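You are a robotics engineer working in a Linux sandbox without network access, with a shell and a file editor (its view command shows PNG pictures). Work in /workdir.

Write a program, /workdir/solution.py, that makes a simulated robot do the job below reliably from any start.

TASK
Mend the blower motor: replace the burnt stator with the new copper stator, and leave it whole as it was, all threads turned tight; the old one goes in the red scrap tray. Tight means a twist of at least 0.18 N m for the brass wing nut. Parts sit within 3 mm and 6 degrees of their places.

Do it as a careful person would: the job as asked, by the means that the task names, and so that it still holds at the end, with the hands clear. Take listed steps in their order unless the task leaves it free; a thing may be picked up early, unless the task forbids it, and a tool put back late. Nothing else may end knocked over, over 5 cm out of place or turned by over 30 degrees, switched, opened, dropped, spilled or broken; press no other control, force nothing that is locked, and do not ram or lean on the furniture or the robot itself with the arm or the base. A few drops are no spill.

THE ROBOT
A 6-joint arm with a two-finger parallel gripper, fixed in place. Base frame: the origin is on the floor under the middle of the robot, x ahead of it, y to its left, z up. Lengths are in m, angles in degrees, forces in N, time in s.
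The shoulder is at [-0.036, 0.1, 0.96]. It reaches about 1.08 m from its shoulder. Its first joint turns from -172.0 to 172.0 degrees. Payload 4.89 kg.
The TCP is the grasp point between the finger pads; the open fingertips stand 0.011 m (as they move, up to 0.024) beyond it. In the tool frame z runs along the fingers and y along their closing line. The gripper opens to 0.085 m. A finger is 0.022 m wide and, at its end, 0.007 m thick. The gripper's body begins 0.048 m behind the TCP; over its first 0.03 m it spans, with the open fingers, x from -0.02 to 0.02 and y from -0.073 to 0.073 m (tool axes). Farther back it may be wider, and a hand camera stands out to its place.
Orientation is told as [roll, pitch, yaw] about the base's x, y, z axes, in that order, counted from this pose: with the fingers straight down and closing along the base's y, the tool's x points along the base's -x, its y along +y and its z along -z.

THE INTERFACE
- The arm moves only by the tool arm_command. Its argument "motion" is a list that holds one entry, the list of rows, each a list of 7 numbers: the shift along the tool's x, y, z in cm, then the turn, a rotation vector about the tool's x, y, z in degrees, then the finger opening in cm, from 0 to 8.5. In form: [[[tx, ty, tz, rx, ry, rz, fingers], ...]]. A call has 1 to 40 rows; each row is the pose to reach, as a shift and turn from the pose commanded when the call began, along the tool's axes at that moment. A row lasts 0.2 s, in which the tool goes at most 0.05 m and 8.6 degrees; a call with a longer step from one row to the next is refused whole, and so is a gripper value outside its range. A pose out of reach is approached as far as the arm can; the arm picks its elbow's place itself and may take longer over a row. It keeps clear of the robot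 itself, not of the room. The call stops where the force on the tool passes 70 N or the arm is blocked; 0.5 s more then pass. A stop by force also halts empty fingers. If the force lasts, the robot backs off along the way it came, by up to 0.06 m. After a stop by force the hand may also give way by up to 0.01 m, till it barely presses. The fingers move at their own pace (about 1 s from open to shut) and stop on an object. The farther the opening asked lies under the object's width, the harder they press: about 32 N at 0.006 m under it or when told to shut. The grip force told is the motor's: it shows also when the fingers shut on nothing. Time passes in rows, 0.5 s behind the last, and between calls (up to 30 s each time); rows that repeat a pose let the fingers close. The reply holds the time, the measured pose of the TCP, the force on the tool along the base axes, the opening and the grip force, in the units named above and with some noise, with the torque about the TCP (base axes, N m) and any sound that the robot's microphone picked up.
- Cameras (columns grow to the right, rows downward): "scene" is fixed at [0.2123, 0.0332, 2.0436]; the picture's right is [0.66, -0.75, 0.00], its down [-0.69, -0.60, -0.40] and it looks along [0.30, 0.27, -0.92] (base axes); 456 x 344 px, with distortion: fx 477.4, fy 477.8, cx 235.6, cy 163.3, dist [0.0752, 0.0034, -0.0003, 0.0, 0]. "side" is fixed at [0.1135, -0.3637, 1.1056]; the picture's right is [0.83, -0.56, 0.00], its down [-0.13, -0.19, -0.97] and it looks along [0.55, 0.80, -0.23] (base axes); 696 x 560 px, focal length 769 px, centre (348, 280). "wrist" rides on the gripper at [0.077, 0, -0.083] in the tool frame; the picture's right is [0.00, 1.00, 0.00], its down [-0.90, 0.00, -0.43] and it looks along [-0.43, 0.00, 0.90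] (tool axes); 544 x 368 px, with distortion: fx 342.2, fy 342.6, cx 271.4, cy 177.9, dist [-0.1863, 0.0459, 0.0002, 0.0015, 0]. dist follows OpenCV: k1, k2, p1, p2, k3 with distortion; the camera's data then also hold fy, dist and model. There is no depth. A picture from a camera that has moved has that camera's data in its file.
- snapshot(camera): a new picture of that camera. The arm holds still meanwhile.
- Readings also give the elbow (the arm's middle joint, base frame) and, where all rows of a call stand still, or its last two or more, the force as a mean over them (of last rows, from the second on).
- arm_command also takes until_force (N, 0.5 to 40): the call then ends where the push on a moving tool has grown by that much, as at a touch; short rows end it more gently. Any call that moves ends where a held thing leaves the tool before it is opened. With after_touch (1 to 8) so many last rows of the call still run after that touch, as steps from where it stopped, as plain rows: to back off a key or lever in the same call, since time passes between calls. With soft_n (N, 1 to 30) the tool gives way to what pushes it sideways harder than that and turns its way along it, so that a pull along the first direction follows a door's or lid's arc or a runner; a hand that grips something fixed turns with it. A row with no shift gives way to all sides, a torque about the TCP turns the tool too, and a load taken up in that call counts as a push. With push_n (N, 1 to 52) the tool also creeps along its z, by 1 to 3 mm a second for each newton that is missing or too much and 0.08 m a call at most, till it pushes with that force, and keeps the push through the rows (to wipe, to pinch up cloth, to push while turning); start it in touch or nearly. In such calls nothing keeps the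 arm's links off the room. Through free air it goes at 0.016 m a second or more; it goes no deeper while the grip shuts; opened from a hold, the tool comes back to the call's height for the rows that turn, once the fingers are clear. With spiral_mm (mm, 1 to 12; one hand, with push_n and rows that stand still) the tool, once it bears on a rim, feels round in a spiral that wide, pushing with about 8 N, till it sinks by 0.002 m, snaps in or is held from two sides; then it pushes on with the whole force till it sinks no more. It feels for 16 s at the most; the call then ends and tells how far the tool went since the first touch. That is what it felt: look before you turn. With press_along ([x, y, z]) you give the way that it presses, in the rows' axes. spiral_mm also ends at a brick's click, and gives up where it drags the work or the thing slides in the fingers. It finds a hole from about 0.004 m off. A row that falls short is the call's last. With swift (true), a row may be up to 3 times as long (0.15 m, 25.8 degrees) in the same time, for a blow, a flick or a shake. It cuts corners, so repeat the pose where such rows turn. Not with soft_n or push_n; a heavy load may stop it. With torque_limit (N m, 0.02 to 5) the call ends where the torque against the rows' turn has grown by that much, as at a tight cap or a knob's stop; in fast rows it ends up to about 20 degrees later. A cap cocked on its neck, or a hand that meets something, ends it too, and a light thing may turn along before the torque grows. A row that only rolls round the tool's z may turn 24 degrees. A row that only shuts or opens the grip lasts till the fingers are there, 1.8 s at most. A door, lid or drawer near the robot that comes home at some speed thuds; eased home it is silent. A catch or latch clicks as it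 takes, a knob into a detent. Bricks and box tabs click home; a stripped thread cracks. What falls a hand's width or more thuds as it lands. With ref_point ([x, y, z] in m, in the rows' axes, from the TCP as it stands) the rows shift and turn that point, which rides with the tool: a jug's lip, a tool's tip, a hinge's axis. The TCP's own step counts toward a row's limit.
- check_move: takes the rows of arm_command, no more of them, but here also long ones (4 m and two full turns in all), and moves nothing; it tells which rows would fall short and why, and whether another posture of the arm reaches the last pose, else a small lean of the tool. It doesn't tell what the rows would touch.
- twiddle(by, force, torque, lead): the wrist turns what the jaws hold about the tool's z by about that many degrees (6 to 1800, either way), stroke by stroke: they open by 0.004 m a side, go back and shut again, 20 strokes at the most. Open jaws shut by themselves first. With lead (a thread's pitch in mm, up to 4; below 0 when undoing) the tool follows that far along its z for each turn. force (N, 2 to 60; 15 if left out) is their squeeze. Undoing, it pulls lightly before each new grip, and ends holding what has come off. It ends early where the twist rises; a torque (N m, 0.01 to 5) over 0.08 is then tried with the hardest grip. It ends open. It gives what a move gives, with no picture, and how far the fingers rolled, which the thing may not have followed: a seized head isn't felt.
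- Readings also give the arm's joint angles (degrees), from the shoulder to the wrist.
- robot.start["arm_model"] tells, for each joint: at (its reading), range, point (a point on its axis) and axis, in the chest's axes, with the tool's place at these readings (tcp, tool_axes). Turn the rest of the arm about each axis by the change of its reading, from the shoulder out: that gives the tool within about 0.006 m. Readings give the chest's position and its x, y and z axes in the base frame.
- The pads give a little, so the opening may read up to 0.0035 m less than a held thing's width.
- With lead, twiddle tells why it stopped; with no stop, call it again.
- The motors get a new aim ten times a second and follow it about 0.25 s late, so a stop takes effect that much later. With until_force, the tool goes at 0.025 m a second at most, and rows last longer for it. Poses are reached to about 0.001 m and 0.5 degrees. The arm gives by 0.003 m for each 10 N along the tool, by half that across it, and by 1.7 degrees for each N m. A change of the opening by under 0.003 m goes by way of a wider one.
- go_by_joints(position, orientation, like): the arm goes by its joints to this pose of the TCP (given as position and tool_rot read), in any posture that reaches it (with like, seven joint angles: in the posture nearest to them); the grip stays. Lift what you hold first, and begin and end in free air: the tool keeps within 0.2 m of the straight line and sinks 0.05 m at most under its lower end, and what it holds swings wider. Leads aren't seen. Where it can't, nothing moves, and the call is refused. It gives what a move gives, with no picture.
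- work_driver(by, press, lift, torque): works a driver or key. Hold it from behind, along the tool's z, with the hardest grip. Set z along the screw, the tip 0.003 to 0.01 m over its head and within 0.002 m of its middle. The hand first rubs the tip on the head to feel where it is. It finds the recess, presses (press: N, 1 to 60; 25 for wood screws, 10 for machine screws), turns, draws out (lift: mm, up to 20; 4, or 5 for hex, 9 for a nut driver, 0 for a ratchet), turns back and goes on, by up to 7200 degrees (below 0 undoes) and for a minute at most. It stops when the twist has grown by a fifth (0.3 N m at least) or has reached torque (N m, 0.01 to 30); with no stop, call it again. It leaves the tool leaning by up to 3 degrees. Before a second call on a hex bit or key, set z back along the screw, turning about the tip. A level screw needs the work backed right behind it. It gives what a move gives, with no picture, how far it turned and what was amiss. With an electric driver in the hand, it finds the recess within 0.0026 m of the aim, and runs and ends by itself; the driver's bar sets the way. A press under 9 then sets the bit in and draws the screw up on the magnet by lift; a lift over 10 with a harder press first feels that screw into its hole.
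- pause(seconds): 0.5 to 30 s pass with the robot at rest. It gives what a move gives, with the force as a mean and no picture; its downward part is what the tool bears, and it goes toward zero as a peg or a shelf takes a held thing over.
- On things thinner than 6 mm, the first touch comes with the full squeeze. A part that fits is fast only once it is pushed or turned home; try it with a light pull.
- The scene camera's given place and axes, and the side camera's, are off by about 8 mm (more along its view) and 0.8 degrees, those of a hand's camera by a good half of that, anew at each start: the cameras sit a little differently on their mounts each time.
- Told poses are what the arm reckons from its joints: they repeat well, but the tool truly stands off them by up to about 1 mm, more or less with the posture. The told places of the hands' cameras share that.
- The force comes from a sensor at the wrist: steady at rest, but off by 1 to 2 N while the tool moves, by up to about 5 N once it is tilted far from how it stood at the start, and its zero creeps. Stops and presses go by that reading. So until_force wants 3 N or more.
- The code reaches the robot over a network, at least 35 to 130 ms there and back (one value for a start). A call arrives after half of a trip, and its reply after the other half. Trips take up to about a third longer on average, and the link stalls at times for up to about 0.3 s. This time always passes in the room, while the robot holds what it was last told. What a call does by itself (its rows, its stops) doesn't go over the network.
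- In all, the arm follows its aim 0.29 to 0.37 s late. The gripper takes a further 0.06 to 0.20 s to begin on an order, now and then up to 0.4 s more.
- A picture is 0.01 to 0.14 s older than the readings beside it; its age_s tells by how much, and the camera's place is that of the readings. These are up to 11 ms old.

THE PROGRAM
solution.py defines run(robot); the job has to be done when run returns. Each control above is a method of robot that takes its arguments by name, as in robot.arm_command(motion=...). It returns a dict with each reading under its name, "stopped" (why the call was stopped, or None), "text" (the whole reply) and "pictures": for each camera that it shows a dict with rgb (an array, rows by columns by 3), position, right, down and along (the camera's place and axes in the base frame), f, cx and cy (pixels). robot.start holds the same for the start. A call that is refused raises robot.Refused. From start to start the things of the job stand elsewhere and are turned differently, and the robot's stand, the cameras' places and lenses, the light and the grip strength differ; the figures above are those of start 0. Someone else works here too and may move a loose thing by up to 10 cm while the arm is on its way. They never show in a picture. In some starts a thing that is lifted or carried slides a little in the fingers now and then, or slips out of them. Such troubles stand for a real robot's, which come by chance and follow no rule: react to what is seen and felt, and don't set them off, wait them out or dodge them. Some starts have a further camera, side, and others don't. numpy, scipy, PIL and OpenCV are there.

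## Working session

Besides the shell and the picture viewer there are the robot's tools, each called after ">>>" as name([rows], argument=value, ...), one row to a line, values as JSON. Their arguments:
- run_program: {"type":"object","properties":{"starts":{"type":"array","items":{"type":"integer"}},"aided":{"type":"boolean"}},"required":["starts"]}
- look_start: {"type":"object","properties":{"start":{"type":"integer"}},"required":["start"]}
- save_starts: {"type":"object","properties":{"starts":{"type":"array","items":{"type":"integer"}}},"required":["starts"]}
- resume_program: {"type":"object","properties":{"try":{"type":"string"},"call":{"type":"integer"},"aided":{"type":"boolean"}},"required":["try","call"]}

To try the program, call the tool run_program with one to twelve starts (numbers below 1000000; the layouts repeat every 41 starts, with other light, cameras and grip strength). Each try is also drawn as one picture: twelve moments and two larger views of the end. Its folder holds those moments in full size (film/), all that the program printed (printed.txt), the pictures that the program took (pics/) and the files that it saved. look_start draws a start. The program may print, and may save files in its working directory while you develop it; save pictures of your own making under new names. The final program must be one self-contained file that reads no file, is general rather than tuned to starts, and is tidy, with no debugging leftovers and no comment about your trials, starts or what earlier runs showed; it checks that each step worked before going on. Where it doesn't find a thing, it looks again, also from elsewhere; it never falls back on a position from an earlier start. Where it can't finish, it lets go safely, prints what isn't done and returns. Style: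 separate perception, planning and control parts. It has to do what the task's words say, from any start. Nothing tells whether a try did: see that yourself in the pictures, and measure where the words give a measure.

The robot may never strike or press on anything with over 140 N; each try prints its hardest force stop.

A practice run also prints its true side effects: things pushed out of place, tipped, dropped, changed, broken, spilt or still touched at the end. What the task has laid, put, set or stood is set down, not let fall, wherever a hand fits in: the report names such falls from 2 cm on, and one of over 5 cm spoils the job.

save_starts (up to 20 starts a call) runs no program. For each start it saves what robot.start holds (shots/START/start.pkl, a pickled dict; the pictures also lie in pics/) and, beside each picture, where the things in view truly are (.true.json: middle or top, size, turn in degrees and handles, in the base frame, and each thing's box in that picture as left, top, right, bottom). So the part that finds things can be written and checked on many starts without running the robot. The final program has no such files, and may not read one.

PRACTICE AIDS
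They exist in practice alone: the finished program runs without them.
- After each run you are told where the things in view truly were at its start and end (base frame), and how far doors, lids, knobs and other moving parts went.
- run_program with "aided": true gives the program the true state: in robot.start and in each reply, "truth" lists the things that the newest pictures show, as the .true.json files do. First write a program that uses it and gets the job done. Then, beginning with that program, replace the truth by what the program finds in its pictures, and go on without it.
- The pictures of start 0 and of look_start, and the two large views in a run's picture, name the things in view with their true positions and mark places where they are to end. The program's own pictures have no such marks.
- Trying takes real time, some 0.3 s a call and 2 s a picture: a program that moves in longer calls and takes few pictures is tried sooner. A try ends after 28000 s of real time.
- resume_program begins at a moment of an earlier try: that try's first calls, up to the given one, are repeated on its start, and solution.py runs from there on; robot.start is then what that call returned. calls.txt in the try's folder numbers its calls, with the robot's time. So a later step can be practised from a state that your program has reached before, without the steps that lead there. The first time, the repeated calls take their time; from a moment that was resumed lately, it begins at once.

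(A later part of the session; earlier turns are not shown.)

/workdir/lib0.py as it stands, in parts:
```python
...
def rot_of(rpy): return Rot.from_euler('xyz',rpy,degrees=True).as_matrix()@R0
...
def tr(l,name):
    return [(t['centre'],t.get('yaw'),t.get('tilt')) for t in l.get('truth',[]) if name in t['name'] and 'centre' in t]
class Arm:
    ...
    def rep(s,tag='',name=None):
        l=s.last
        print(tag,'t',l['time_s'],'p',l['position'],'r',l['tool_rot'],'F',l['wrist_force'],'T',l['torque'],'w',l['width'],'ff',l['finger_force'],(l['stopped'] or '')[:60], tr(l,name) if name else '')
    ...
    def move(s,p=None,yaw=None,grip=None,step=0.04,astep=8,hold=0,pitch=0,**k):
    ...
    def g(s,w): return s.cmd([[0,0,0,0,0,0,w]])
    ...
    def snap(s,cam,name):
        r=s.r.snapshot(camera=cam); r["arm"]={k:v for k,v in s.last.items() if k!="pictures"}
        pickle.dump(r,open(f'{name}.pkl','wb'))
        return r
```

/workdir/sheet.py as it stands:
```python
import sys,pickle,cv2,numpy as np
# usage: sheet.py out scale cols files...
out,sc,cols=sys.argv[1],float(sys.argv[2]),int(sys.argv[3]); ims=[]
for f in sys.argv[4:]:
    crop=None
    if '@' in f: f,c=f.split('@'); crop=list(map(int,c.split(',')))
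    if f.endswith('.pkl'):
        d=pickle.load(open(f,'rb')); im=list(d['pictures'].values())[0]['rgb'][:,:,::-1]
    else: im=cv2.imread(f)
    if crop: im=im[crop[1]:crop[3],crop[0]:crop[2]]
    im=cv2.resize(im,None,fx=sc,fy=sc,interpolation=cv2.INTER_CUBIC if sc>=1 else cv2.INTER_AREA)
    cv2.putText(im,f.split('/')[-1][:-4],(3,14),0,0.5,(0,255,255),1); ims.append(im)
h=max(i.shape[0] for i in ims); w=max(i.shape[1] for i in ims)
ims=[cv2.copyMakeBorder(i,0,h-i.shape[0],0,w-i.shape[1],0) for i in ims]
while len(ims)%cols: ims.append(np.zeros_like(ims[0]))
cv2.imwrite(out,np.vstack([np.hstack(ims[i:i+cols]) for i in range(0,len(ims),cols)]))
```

>>> resume_program(try="runs/009_start0", call=121, aided=true)

```text
start 0: the program ran to its end; ended at 314 s after 45 calls; force stops 0; side effects: none; picture: runs/012_start0/film.png
truly, at the start (base frame, m): new copper stator middle [0.73, 0.301, 0.754], turned -39.0 degrees; motor rotor middle [0.68, 0.43, 0.818], turned -90.0 degrees; motor end shield middle [0.68, 0.43, 0.821], turned -90.0 degrees; brass wing nut middle [0.68, 0.477, 0.837], turned -90.0 degrees; brass wing nut middle [0.68, 0.383, 0.837], turned -90.0 degrees; burnt stator middle [0.68, 0.43, 0.797], turned -90.0 degrees; motor scrap top [0.59, 0.155, 0.739], turned -94.0 degrees
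truly, at the end (base frame, m): new copper stator middle [0.73, 0.301, 0.754], turned -39.0 degrees; motor rotor middle [0.68, 0.43, 0.818], turned -90.0 degrees; white thrust collar middle [0.68, 0.43, 0.812], turned -90.0 degrees; motor end shield middle [0.621, 0.65, 0.755], turned -88.0 degrees; brass wing nut middle [0.58, 0.559, 0.743], turned 90.0 degrees; brass wing nut middle [0.58, 0.501, 0.743], turned 90.0 degrees; burnt stator middle [0.68, 0.43, 0.797], turned -90.0 degrees; motor scrap top [0.59, 0.155, 0.739], turned -94.0 degrees; rotor block middle [0.765, 0.595, 0.747], turned -90.0 degrees; blower motor leaflet middle [0.938, 0.429, 0.868], turned -92.0 degrees; red scrap tray middle [0.59, 0.155, 0.749], turned -94.0 degrees
0.743], 90.0, 0), ([0.58, 0.501, 0.743], 90.0, 0)]
at t 292.1 p [0.6796, 0.4298, 0.8541] r [0.4, 0.0, -0.2] F [0.1, 0.2, 0.4] T [-0.04, 0.04, 0.01] w 0.0449 ff 0.1  
shut t 293.6 p [0.6796, 0.4298, 0.8541] r [0.3, 0.0, -0.2] F [-0.4, 0.1, 0.3] T [-0.04, 0.01, 0.01] w 0.0219 ff 31.9  
lift t 295.2 p [0.6794, 0.4297, 0.8597] r [0.4, 0.0, -0.2] F [0.2, -0.6, -1.9] T [0.06, 0.07, 0.01] w 0.0219 ff 31.8  [([0.68, 0.43, 0.827], -90.0, 0)]
lift t 297.9 p [0.6794, 0.4295, 0.9294] r [0.4, 0.0, -0.2] F [0.4, -0.4, -2.0] T [0.04, 0.07, -0.02] w 0.0219 ff 31.4  [([0.68, 0.43, 0.897], -90.0, 0)]
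down t 303.0 p [0.6205, 0.6498, 0.7888] r [0.2, 0.0, -0.2] F [0.2, 0.1, -0.5] T [-0.02, 0.03, 0.01] w 0.0219 ff 31.7 stopped in row 1: the force on the tool changed by as much a [([0.621, 0.65, 0.755], -88.0, 0)]
 t 305.6 p [0.6205, 0.6498, 0.9] r [0.3, 0.0, -0.2] F [0.0, -0.3, -0.5] T [0.02, 0.02, 0.0] w 0.0449 ff 0.0  [([0.621, 0.65, 0.755], -88.0, 0)]
[{'name': 'new copper stator', 'centre': [0.73, 0.301, 0.754], 'size': [0.073, 0.073, 0.038], 'yaw': -39.0, 'tilt': 0, 'foot_top_z': [0.735, 0.773]}, {'name': 'motor rotor', 'centre': [0.68, 0.43, 0.818], 'size': [0.043, 0.043, 0.102], 'yaw': -90.0, 'tilt': 0, 'foot_top_z': [0.767, 0.869]}, {'name': 'white thrust collar', 'centre': [0.68, 0.43, 0.812], 'size': [0.017, 0.017, 0.011], 'yaw': -90.0, 'tilt': 0, 'foot_top_z': [0.807, 0.818]}, {'name': 'motor end shield', 'centre': [0.621, 0.65, 0.755], 'size': [0.114, 0.081, 0.039], 'yaw': -88.0, 'tilt': 0, 'foot_top_z': [0.735, 0.774]}, {'name': 'brass wing nut', 'centre': [0.58, 0.559, 0.743], 'size': [0.03, 0.013, 0.017], 'yaw': 90.0, 'tilt': 0, 'foot_top_z': [0.735, 0.752]}, {'name': 'brass wing nut', 'centre': [0.58, 0.501, 0.743], 'size': [0.03, 0.013, 0.017], 'yaw': 90.0, 'tilt': 0, 'foot_top_z': [0.735, 0.752]}, {'name': 'burnt stator', 'centre': [0.68, 0.43, 0.797], 'size': [0.073, 0.073, 0.038], 'yaw': -90.0, 'tilt': 0, 'foot_top_z': [0.778, 0.816]}, {'name': 'motor scrap', 'top': [0.59, 0.155, 0.739], 'size': [0.119, 0.119], 'yaw': -94.0}, {'name': 'rotor block', 'centre': [0.765, 0.595, 0.747], 'size': [0.068, 0.068, 0.024], 'yaw': -90.0, 'tilt': 0, 'foot_top_z': [0.735, 0.759]}, {'name': 'blower motor leaflet', 'centre': [0.938, 0.429, 0.868], 'size': [0.42, 0.193, 0.265], 'yaw': -92.0, 'tilt': 0, 'foot_top_z': [0.735, 1.0]}, {'name': 'red scrap tray', 'centre':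 [0.59, 0.155, 0.749], 'size': [0.125, 0.125, 0.028], 'yaw': -94.0, 'tilt': 0, 'foot_top_z': [0.735, 0.763]}]
```

```bash
cd /workdir; R=$(ls -d runs/*/ | tail -1); cut -c1-230 ${R}printed.txt | head -24; python3 sheet.py v/a.png 1.4 2 $R/c.pkl $R/d.pkl $R/e.pkl $R/f.pkl
```

```text
down t 193.6 p [0.58, 0.5007, 0.7686] r [-0.3, -0.2, 90.4] F [0.7, -0.8, 0.4] T [0.12, 0.1, 0.02] w 0.0032 ff 27.2 stopped in row 1: the force on the tool changed by as much a [([0.68, 0.477, 0.837], -90.0, 0), ([0.58, 0.501, 0.74
 t 196.4 p [0.5801, 0.5008, 0.9003] r [-0.1, 0.0, 90.0] F [0.8, -0.3, -1.1] T [0.03, 0.13, -0.02] w 0.0201 ff 0.1  [([0.68, 0.477, 0.837], -90.0, 0), ([0.58, 0.501, 0.743], 90.0, 0)]
2 strokes t 214.2 p [0.6803, 0.4764, 0.8637] r [-0.1, 0.0, -90.2] F [0.1, -0.7, -0.1] T [0.08, 0.02, -0.02] w 0.036 ff 0.1  
([0.68, 0.477, 0.838], -91.0, 0)
2 strokes t 226.1 p [0.68, 0.4768, 0.8642] r [-0.2, -0.2, -90.2] F [0.1, -0.7, -0.6] T [0.06, 0.03, -0.01] w 0.036 ff 0.1  
([0.68, 0.477, 0.839], -91.0, 0)
2 strokes t 238.0 p [0.6799, 0.4766, 0.8648] r [-0.2, -0.2, -90.4] F [0.1, -0.7, 0.0] T [0.08, 0.05, -0.01] w 0.036 ff 0.1  
([0.68, 0.477, 0.84], -91.0, 0)
2 strokes t 249.9 p [0.6806, 0.4765, 0.8661] r [-0.2, 0.1, -90.4] F [-0.2, -0.4, 0.4] T [0.02, -0.02, 0.0] w 0.036 ff 0.2  
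([0.68, 0.477, 0.841], -91.0, 0)
2 strokes t 261.4 p [0.6803, 0.4769, 0.867] r [-0.1, -0.2, -90.4] F [-0.1, -0.1, -0.3] T [-0.02, 0.0, -0.02] w 0.036 ff 0.0  
([0.68, 0.477, 0.841], -92.0, 0)
2 strokes t 272.7 p [0.6799, 0.4762, 0.8678] r [-0.1, 0.0, -90.4] F [0.0, -1.0, -1.4] T [0.13, 0.02, -0.01] w 0.036 ff 0.0  
([0.68, 0.477, 0.842], -90.0, 0)
pull t 278.2 p [0.6802, 0.4771, 0.8696] r [0.3, -0.1, 89.9] F [0.0, -1.4, -0.7] T [0.18, 0.03, -0.03] w 0.0032 ff 27.6  
down t 283.2 p [0.5802, 0.5599, 0.769] r [0.1, 0.1, 89.9] F [1.3, -0.2, 0.6] T [0.04, 0.16, -0.01] w 0.0032 ff 27.5 stopped in row 1: the force on the tool changed by as much a [([0.58, 0.559, 0.744], 90.0, 0), ([0.58, 0.501, 0.74
 t 285.8 p [0.5803, 0.5597, 0.9] r [0.1, 0.1, 89.9] F [0.2, -1.1, -0.2] T [0.15, 0.07, 0.0] w 0.0201 ff 0.0  [([0.58, 0.559, 0.743], 90.0, 0), ([0.58, 0.501, 0.743], 90.0, 0)]
at t 292.1 p [0.6796, 0.4298, 0.8541] r [0.4, 0.0, -0.2] F [0.1, 0.2, 0.4] T [-0.04, 0.04, 0.01] w 0.0449 ff 0.1  
shut t 293.6 p [0.6796, 0.4298, 0.8541] r [0.3, 0.0, -0.2] F [-0.4, 0.1, 0.3] T [-0.04, 0.01, 0.01] w 0.0219 ff 31.9  
lift t 295.2 p [0.6794, 0.4297, 0.8597] r [0.4, 0.0, -0.2] F [0.2, -0.6, -1.9] T [0.06, 0.07, 0.01] w 0.0219 ff 31.8  [([0.68, 0.43, 0.827], -90.0, 0)]
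lift t 297.9 p [0.6794, 0.4295, 0.9294] r [0.4, 0.0, -0.2] F [0.4, -0.4, -2.0] T [0.04, 0.07, -0.02] w 0.0219 ff 31.4  [([0.68, 0.43, 0.897], -90.0, 0)]
down t 303.0 p [0.6205, 0.6498, 0.7888] r [0.2, 0.0, -0.2] F [0.2, 0.1, -0.5] T [-0.02, 0.03, 0.01] w 0.0219 ff 31.7 stopped in row 1: the force on the tool changed by as much a [([0.621, 0.65, 0.755], -88.0, 0)]
 t 305.6 p [0.6205, 0.6498, 0.9] r [0.3, 0.0, -0.2] F [0.0, -0.3, -0.5] T [0.02, 0.02, 0.0] w 0.0449 ff 0.0  [([0.621, 0.65, 0.755], -88.0, 0)]
[{'name': 'new copper stator', 'centre': [0.73, 0.301, 0.754], 'size': [0.073, 0.073, 0.038], 'yaw': -39.0, 'tilt': 0, 'foot_top_z': [0.735, 0.773]}, {'name': 'motor rotor', 'centre': [0.68, 0.43, 0.818], 'size': [0.043, 0.043, 0.
```

View /workdir/v/a.png

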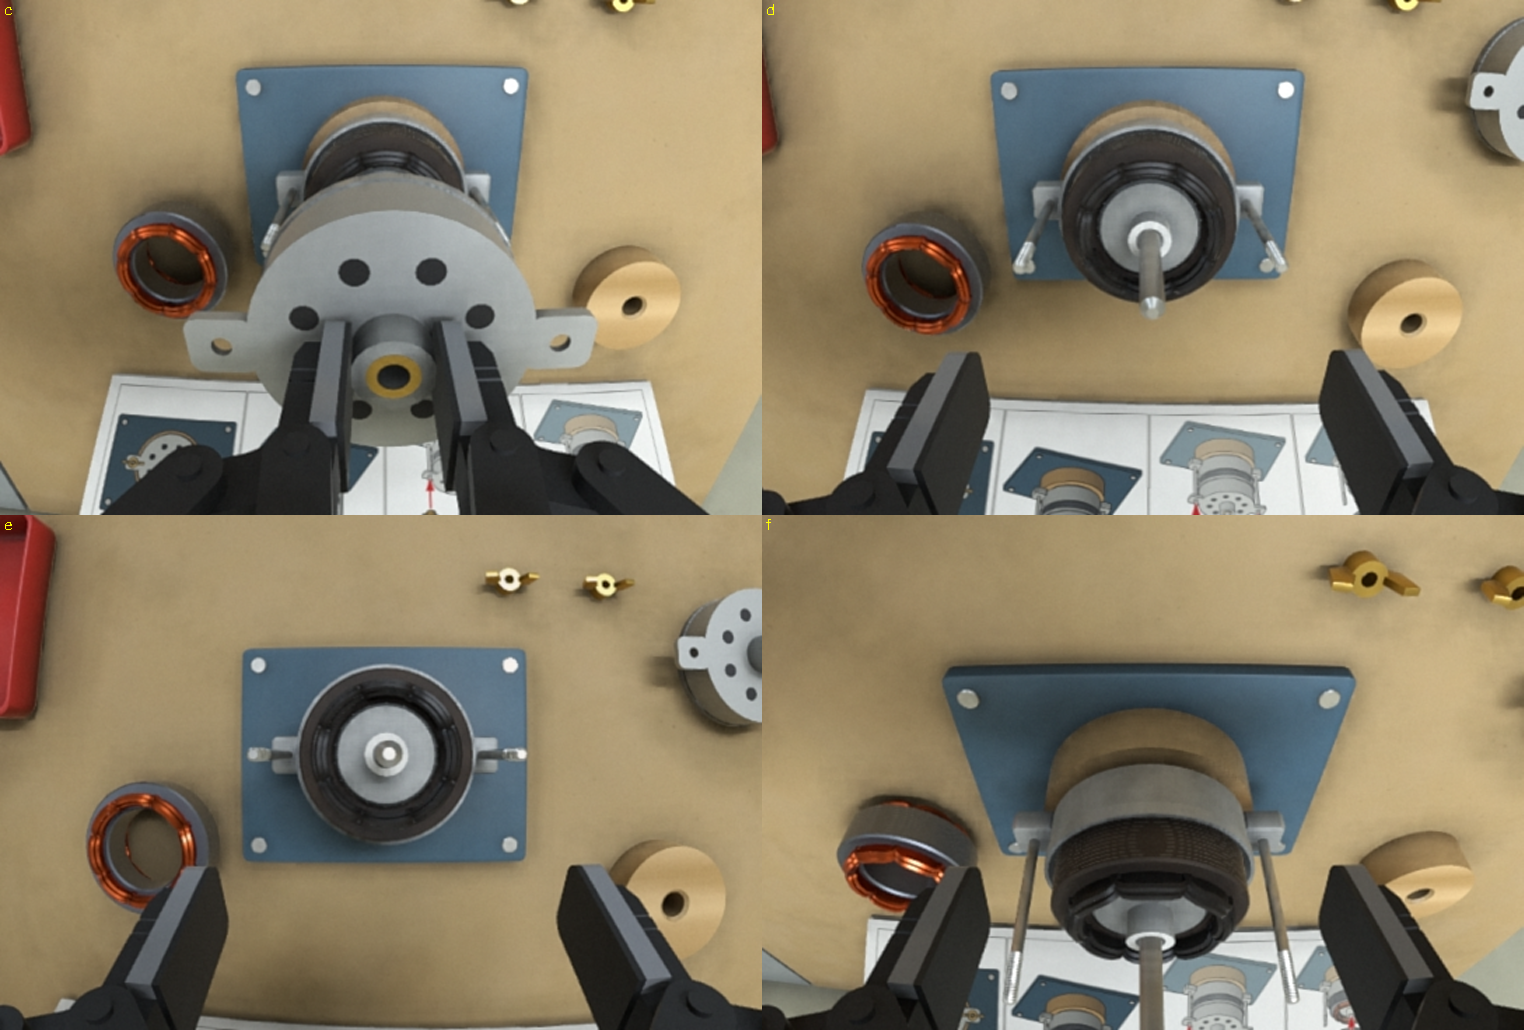

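```bash
cd /workdir; R=runs/012_start0; tail -22 $R/calls.txt | tr '\n' ';'; python3 sheet.py v/b.png 4 2 $R/c2.pkl@300,230,480,420 $R/d2.pkl@300,230,480,420
```

```text
145 289.2 s snapshot;146 292.1 s arm_command;147 293.6 s arm_command;148 293.7 s snapshot;149 295.2 s arm_command;150 297.9 s arm_command;151 298.0 s snapshot;152 298.1 s snapshot;153 300.0 s arm_command;154 301.5 s arm_command;155 303.0 s arm_command;156 304.3 s arm_command;157 305.6 s arm_command;158 307.8 s arm_command;159 307.8 s snapshot;160 307.9 s snapshot;161 309.6 s arm_command;162 309.6 s snapshot;163 311.8 s arm_command;164 313.1 s arm_command;165 313.1 s snapshot;166 314.4 s arm_command;
```

View /workdir/v/b.png

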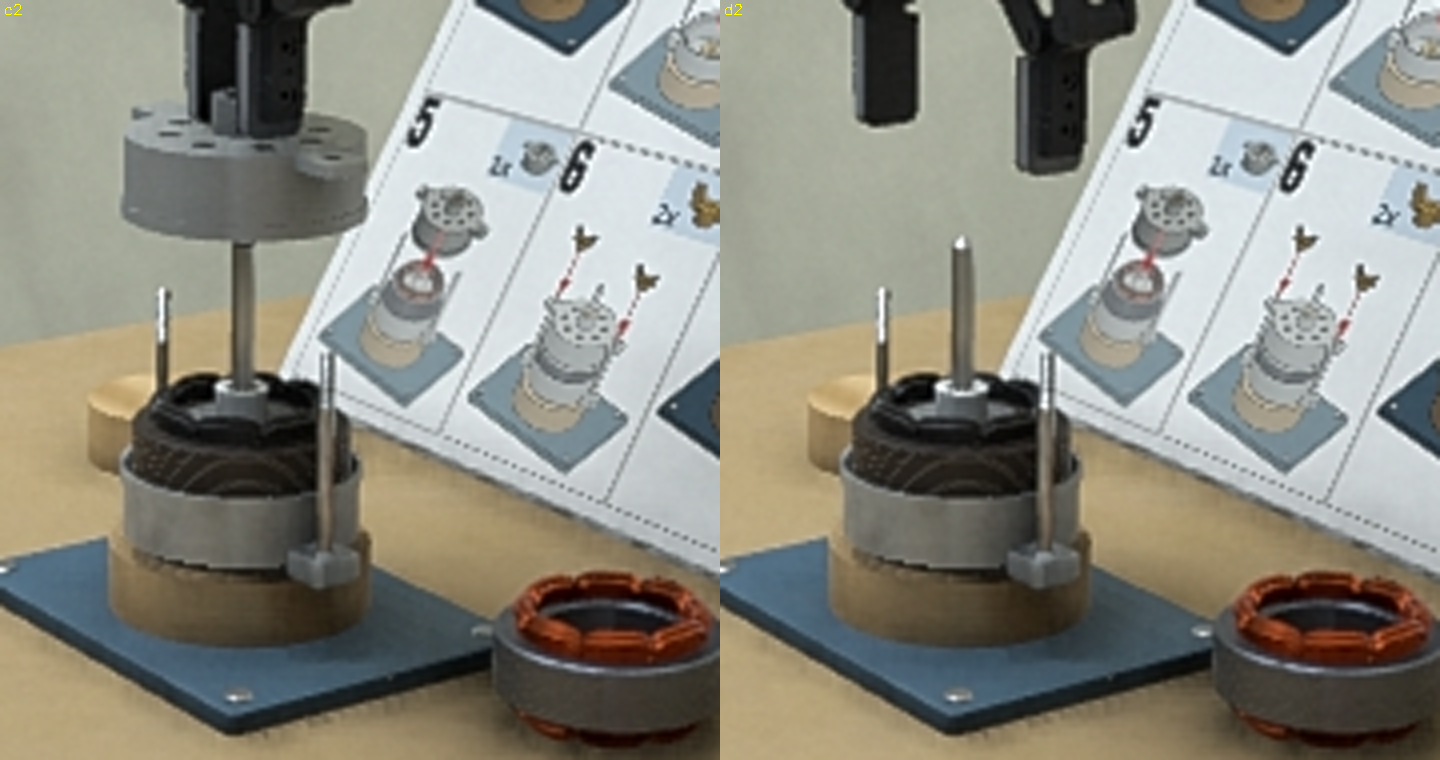

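```bash
cd /workdir; cat > ex8.py <<'E'
def run(robot):
    a=Arm(robot,8.5)
    m=[0.68,0.43]
    a.move([*m,0.90],90,hold=1); a.z(0.83); a.z(0.805,until_force=4); a.rep('palm','rotor'); a.snap('side','a'); a.snap('wrist','a2')
    a.z(a.P[2]+0.001); a.g(0); a.rep('shut'); a.snap('side','b')
    z=a.P[2]
    for dz in (0.004,0.012,0.025,0.05,0.10):
        a.z(z+dz,hold=2,step=0.01); a.rep('lift','stator'); print('   ',tr(a.last,'rotor')[0],tr(a.last,'collar'))
    a.snap('side','c'); a.snap('wrist','c2')
    a.z(z+0.04); a.z(z-0.005,until_force=8); a.rep('back','stator'); a.g(8.5); a.z(0.90)
    a.move([*m,0.90],0,grip=2.5); a.z(0.855); a.g(0); a.rep('shaft'); a.snap('wrist','d')
    for dz in (0.004,0.012,0.025,0.05,0.085):
        a.z(0.855+dz,hold=2,step=0.01); a.rep('lift','r rotor'); print('   ',tr(a.last,'burnt'),tr(a.last,'collar'))
    a.snap('side','e'); a.snap('wrist','e2')
E
cat lib0.py ex8.py > solution.py
```

```text
(no output)
```

>>> resume_program(try="runs/012_start0", call=158, aided=true)

```text
start 0: the program ran to its end; ended at 345 s after 30 calls; force stops 0; side effects: motor rotor is still touched; picture: runs/013_start0/film.png
truly, at the start (base frame, m): new copper stator middle [0.73, 0.301, 0.754], turned -39.0 degrees; motor rotor middle [0.68, 0.43, 0.818], turned -90.0 degrees; motor end shield middle [0.68, 0.43, 0.821], turned -90.0 degrees; brass wing nut middle [0.68, 0.477, 0.837], turned -90.0 degrees; brass wing nut middle [0.68, 0.383, 0.837], turned -90.0 degrees; burnt stator middle [0.68, 0.43, 0.797], turned -90.0 degrees; motor scrap top [0.59, 0.155, 0.739], turned -94.0 degrees
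truly, at the end (base frame, m): new copper stator middle [0.73, 0.301, 0.754], turned -39.0 degrees; motor rotor middle [0.68, 0.43, 0.903], turned -90.0 degrees; white thrust collar middle [0.68, 0.43, 0.898], turned -90.0 degrees; motor end shield middle [0.621, 0.65, 0.755], turned -90.0 degrees; brass wing nut middle [0.58, 0.559, 0.743], turned 90.0 degrees; brass wing nut middle [0.58, 0.501, 0.743], turned 90.0 degrees; burnt stator middle [0.68, 0.43, 0.797], turned -90.0 degrees; motor scrap top [0.59, 0.155, 0.739], turned -94.0 degrees; rotor block middle [0.765, 0.595, 0.747], turned -90.0 degrees; blower motor leaflet middle [0.938, 0.429, 0.868], turned -92.0 degrees; red scrap tray middle [0.59, 0.155, 0.749], turned -94.0 degrees
 p [0.6797, 0.4301, 0.8318] r [0.0, -0.1, 90.1] F [-0.3, -0.5, -4.6] T [0.07, -0.02, -0.01] w 0.0621 ff 30.7  [([0.73, 0.301, 0.754], -39.0, 0), ([0.68, 0.43, 0.804], -90.0, 0)]
    ([0.68, 0.43, 0.818], -90.0, 0) [([0.68, 0.43, 0.812], -90.0, 0)]
lift t 321.0 p [0.6799, 0.4301, 0.846] r [0.0, -0.1, 90.1] F [-0.4, -0.3, -5.4] T [0.02, -0.05, -0.03] w 0.0621 ff 31.0  [([0.73, 0.301, 0.754], -39.0, 0), ([0.68, 0.43, 0.818], -90.0, 0)]
    ([0.68, 0.43, 0.818], -90.0, 0) [([0.68, 0.43, 0.812], -90.0, 0)]
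lift t 322.8 p [0.68, 0.4303, 0.8714] r [0.0, -0.1, 90.1] F [0.5, -1.3, -4.3] T [0.17, 0.09, -0.01] w 0.0621 ff 31.3  [([0.73, 0.301, 0.754], -39.0, 0), ([0.68, 0.43, 0.843], -90.0, 0)]
    ([0.68, 0.43, 0.818], -90.0, 0) [([0.68, 0.43, 0.812], -90.0, 0)]
lift t 324.9 p [0.6798, 0.4302, 0.9213] r [0.0, -0.1, 90.1] F [0.3, -0.5, -4.7] T [0.06, 0.08, -0.01] w 0.0621 ff 31.6  [([0.73, 0.301, 0.754], -39.0, 0), ([0.68, 0.43, 0.893], -90.0, 0)]
    ([0.68, 0.43, 0.818], -90.0, 0) [([0.68, 0.43, 0.812], -90.0, 0)]
back t 328.6 p [0.6803, 0.4301, 0.8252] r [0.1, -0.1, 90.1] F [0.7, 0.2, -6.2] T [0.08, 0.07, 0.02] w 0.0621 ff 31.6 stopped in row 2: the force on the tool changed by as much a [([0.73, 0.301, 0.754], -39.0, 0), ([0.68, 0.43, 0.797], -90.0, 0)]
shaft t 336.7 p [0.6795, 0.4301, 0.8564] r [0.0, 0.0, 0.1] F [0.5, -0.1, 0.7] T [-0.02, 0.07, 0.0] w 0.008 ff 32.2  
lift t 338.1 p [0.6796, 0.4301, 0.8598] r [0.0, 0.0, 0.1] F [-0.3, -0.2, -2.4] T [0.03, -0.02, -0.01] w 0.008 ff 32.0  [([0.68, 0.43, 0.821], -90.0, 0)]
    [([0.68, 0.43, 0.797], -90.0, 0)] [([0.68, 0.43, 0.816], -90.0, 0)]
lift t 339.4 p [0.6798, 0.4302, 0.8687] r [0.0, 0.0, 0.1] F [-0.3, -0.9, -2.6] T [0.09, -0.05, -0.01] w 0.008 ff 32.0  [([0.68, 0.43, 0.83], -90.0, 0)]
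    [([0.68, 0.43, 0.797], -90.0, 0)] [([0.68, 0.43, 0.825], -90.0, 0)]
lift t 340.9 p [0.6797, 0.4302, 0.8811] r [0.0, 0.0, 0.1] F [0.0, 0.2, -2.8] T [-0.05, 0.03, 0.0] w 0.008 ff 31.5  [([0.68, 0.43, 0.843], -90.0, 0)]
    [([0.68, 0.43, 0.797], -90.0, 0)] [([0.68, 0.43, 0.837], -90.0, 0)]
lift t 342.6 p [0.6797, 0.4302, 0.9064] r [0.0, 0.0, 0.1] F [0.4, -0.5, -2.8] T [0.05, 0.06, 0.0] w 0.008 ff 31.4  [([0.68, 0.43, 0.868], -90.0, 0)]
    [([0.68, 0.43, 0.797], -90.0, 0)] [([0.68, 0.43, 0.862], -90.0, 0)]
lift t 344.5 p [0.6796, 0.4303, 0.9418] r [0.0, 0.0, 0.1] F [-0.5, -0.6, -3.0] T [0.07, -0.06, -0.01] w 0.008 ff 31.2  [([0.68, 0.43, 0.903], -90.0, 0)]
    [([0.68, 0.43, 0.797], -90.0, 0)] [([0.68, 0.43, 0.898], -90.0, 0)]
```

```bash
cd /workdir; R=$(ls -d runs/*/ | tail -1); cut -c1-250 ${R}printed.txt | head -14; python3 sheet.py v/b.png 2.4 4 $R/a.pkl@270,170,470,420 $R/b.pkl@270,170,470,420 $R/c.pkl@270,170,470,420 $R/e.pkl@270,170,470,420; python3 sheet.py v/a.png 1.1 3 $R/c2.pkl $R/d.pkl $R/e2.pkl
```

```text
palm t 313.6 p [0.6805, 0.4306, 0.8206] r [0.1, -0.1, 90.1] F [-0.4, -0.9, 0.6] T [0.1, 0.01, 0.0] w 0.0848 ff 0.1 stopped in row 1: the force on the tool changed by as much a [([0.68, 0.43, 0.818], -90.0, 0), ([0.765, 0.595, 0.747], -90.0, 0)]
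shut t 316.8 p [0.6804, 0.4299, 0.825] r [0.0, -0.1, 90.1] F [1.6, -3.1, 7.0] T [0.07, 0.46, 0.01] w 0.0621 ff 31.2  
lift t 318.2 p [0.6802, 0.43, 0.825] r [0.0, 0.0, 90.2] F [2.2, -2.6, -0.3] T [0.01, 0.06, -0.08] w 0.0621 ff 31.3  [([0.73, 0.301, 0.754], -39.0, 0), ([0.68, 0.43, 0.797], -90.0, 0)]
    ([0.68, 0.43, 0.818], -90.0, 0) [([0.68, 0.43, 0.812], -90.0, 0)]
lift t 319.5 p [0.6797, 0.4301, 0.8318] r [0.0, -0.1, 90.1] F [-0.3, -0.5, -4.6] T [0.07, -0.02, -0.01] w 0.0621 ff 30.7  [([0.73, 0.301, 0.754], -39.0, 0), ([0.68, 0.43, 0.804], -90.0, 0)]
    ([0.68, 0.43, 0.818], -90.0, 0) [([0.68, 0.43, 0.812], -90.0, 0)]
lift t 321.0 p [0.6799, 0.4301, 0.846] r [0.0, -0.1, 90.1] F [-0.4, -0.3, -5.4] T [0.02, -0.05, -0.03] w 0.0621 ff 31.0  [([0.73, 0.301, 0.754], -39.0, 0), ([0.68, 0.43, 0.818], -90.0, 0)]
    ([0.68, 0.43, 0.818], -90.0, 0) [([0.68, 0.43, 0.812], -90.0, 0)]
lift t 322.8 p [0.68, 0.4303, 0.8714] r [0.0, -0.1, 90.1] F [0.5, -1.3, -4.3] T [0.17, 0.09, -0.01] w 0.0621 ff 31.3  [([0.73, 0.301, 0.754], -39.0, 0), ([0.68, 0.43, 0.843], -90.0, 0)]
    ([0.68, 0.43, 0.818], -90.0, 0) [([0.68, 0.43, 0.812], -90.0, 0)]
lift t 324.9 p [0.6798, 0.4302, 0.9213] r [0.0, -0.1, 90.1] F [0.3, -0.5, -4.7] T [0.06, 0.08, -0.01] w 0.0621 ff 31.6  [([0.73, 0.301, 0.754], -39.0, 0), ([0.68, 0.43, 0.893], -90.0, 0)]
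    ([0.68, 0.43, 0.818], -90.0, 0) [([0.68, 0.43, 0.812], -90.0, 0)]
back t 328.6 p [0.6803, 0.4301, 0.8252] r [0.1, -0.1, 90.1] F [0.7, 0.2, -6.2] T [0.08, 0.07, 0.02] w 0.0621 ff 31.6 stopped in row 2: the force on the tool changed by as much a [([0.73, 0.301, 0.754], -39.0, 0), ([0.68, 0.43, 0.797], -90.0, 0)]
shaft t 336.7 p [0.6795, 0.4301, 0.8564] r [0.0, 0.0, 0.1] F [0.5, -0.1, 0.7] T [-0.02, 0.07, 0.0] w 0.008 ff 32.2  
```

View /workdir/v/b.png

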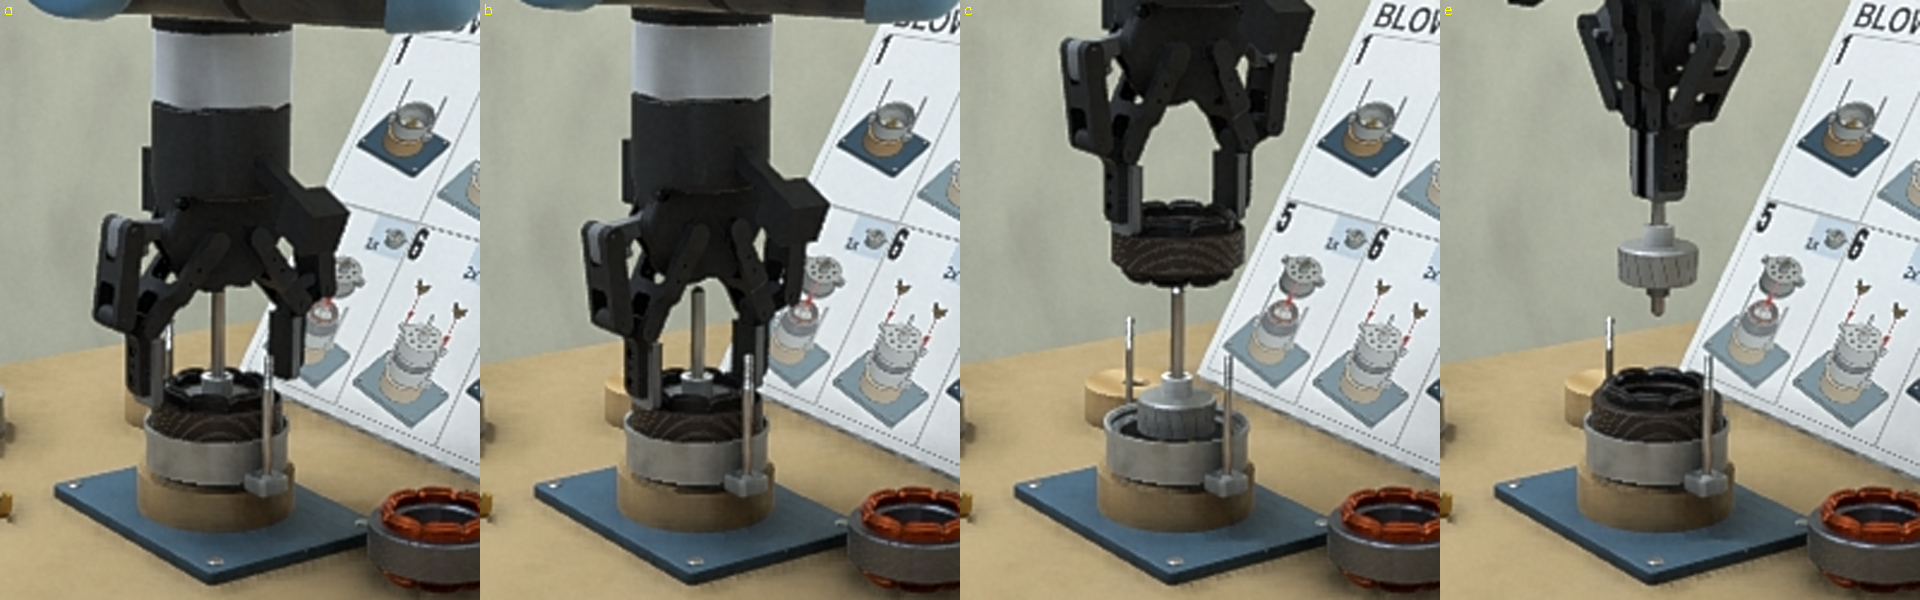

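View /workdir/v/a.png

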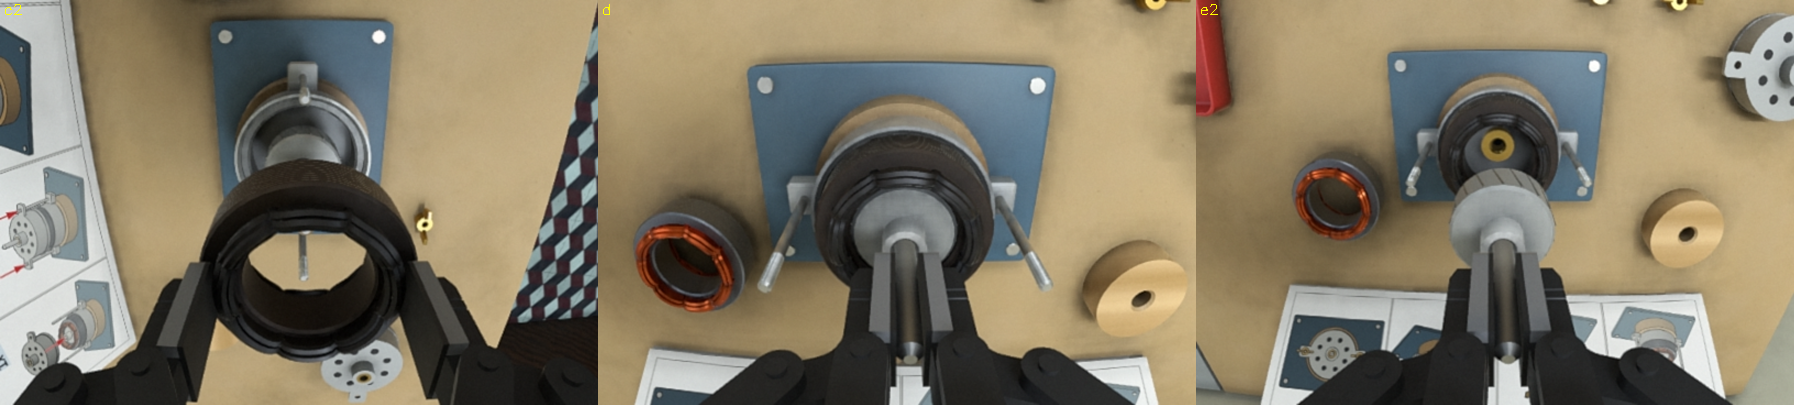

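```bash
cd /workdir
cat > ex9.py <<'E'
def run(robot):
    a=Arm(robot)
    T={t['name']:t for t in robot.start['truth']}
    c=np.array(T['motor end shield']['centre'][:2]); phi=T['motor end shield']['yaw']+90
    v=np.array([math.cos(math.radians(phi)),math.sin(math.radians(phi))]); u=np.array([-v[1],v[0]])
    b=np.array([0.06,0]); rad=(c-b)/np.linalg.norm(c-b); az=math.degrees(math.atan2(rad[1],rad[0]))
    def st(): return np.array(tr(a.last,'copper')[0][0])
    def look(name,tgt,dist,yaw,pitch):
        R=Rot.from_euler('z',yaw,degrees=True).as_matrix()@rot_of([0,pitch,0])
        p=np.array(tgt)-dist*(R@np.array([-0.43,0,0.903]))-R@np.array([0.077,0,-0.083])
        a.move(p,yaw,pitch=pitch,hold=1); a.snap('wrist',name); print(name,np.round(a.p-p,4),tr(a.last,'copper'),tr(a.last,'tray'))
    look('o0',[*(c-0.05*rad),0.735],0.42,az,10)
    look('c0',[*c,0.829],0.17,az,0)
    look('c1',[*c,0.829],0.17,az+90,0)
    look('c2',[*c,0.829],0.17,az-90,0)
    look('c3',[*c,0.829],0.17,az,-20)
    far=c+0.047*u
    a.move([*(far-0.05*rad),0.89],az)
    d=a.Rc.T@(np.array([*far,0.863])-a.P)*100
    print(robot.check_move(motion=[[[*map(float,d),0,0,0,8.5]]]))
    s=st(); a.move([*s[:2],0.90],phi); s=st(); a.move([*s[:2],0.85],phi,hold=1); a.snap('wrist','s0')
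    for k in range(3):
        s=st(); r=s[:2]-c; yaw=math.degrees(math.atan2(r[1],r[0]))
        if abs((yaw-phi+180)%360-180)>45: yaw=yaw+180
        else: yaw=yaw+0
        yaw=az+(yaw-az+180)%360-180
        if abs(yaw-az)>150: yaw-=180*np.sign(yaw-az)
        a.move([*s[:2],0.90],yaw); s=st(); a.move([*s[:2],0.85],yaw); a.z(0.83 if k else 0.80); print('stator',tr(a.last,'copper'),s)
        a.z(0.783 if k==1 else 0.768,until_force=6); a.g(0); r0=a.p-st()
        def rel(t): print(' ',t,a.last['time_s'],np.round((a.p-st()-r0)*1000),tr(a.last,'copper')[0][1:],a.last['width'],a.last['finger_force'],a.last['wrist_force'][2],a.last['stopped'] or ''); 
        a.z(0.82); rel('up'); a.z(0.92); rel('up')
        a.snap('wrist',f'h{k}')
        a.move([*(c-0.1*v+0.1*u),0.92]); rel('over'); a.move([*s[:2],0.92]); rel('back'); a.z(0.81); a.z(0.755,until_force=5); rel('down'); a.g(8.5); a.z(0.9)
E
cat lib0.py ex9.py > solution.py
```

```text
(no output)
```

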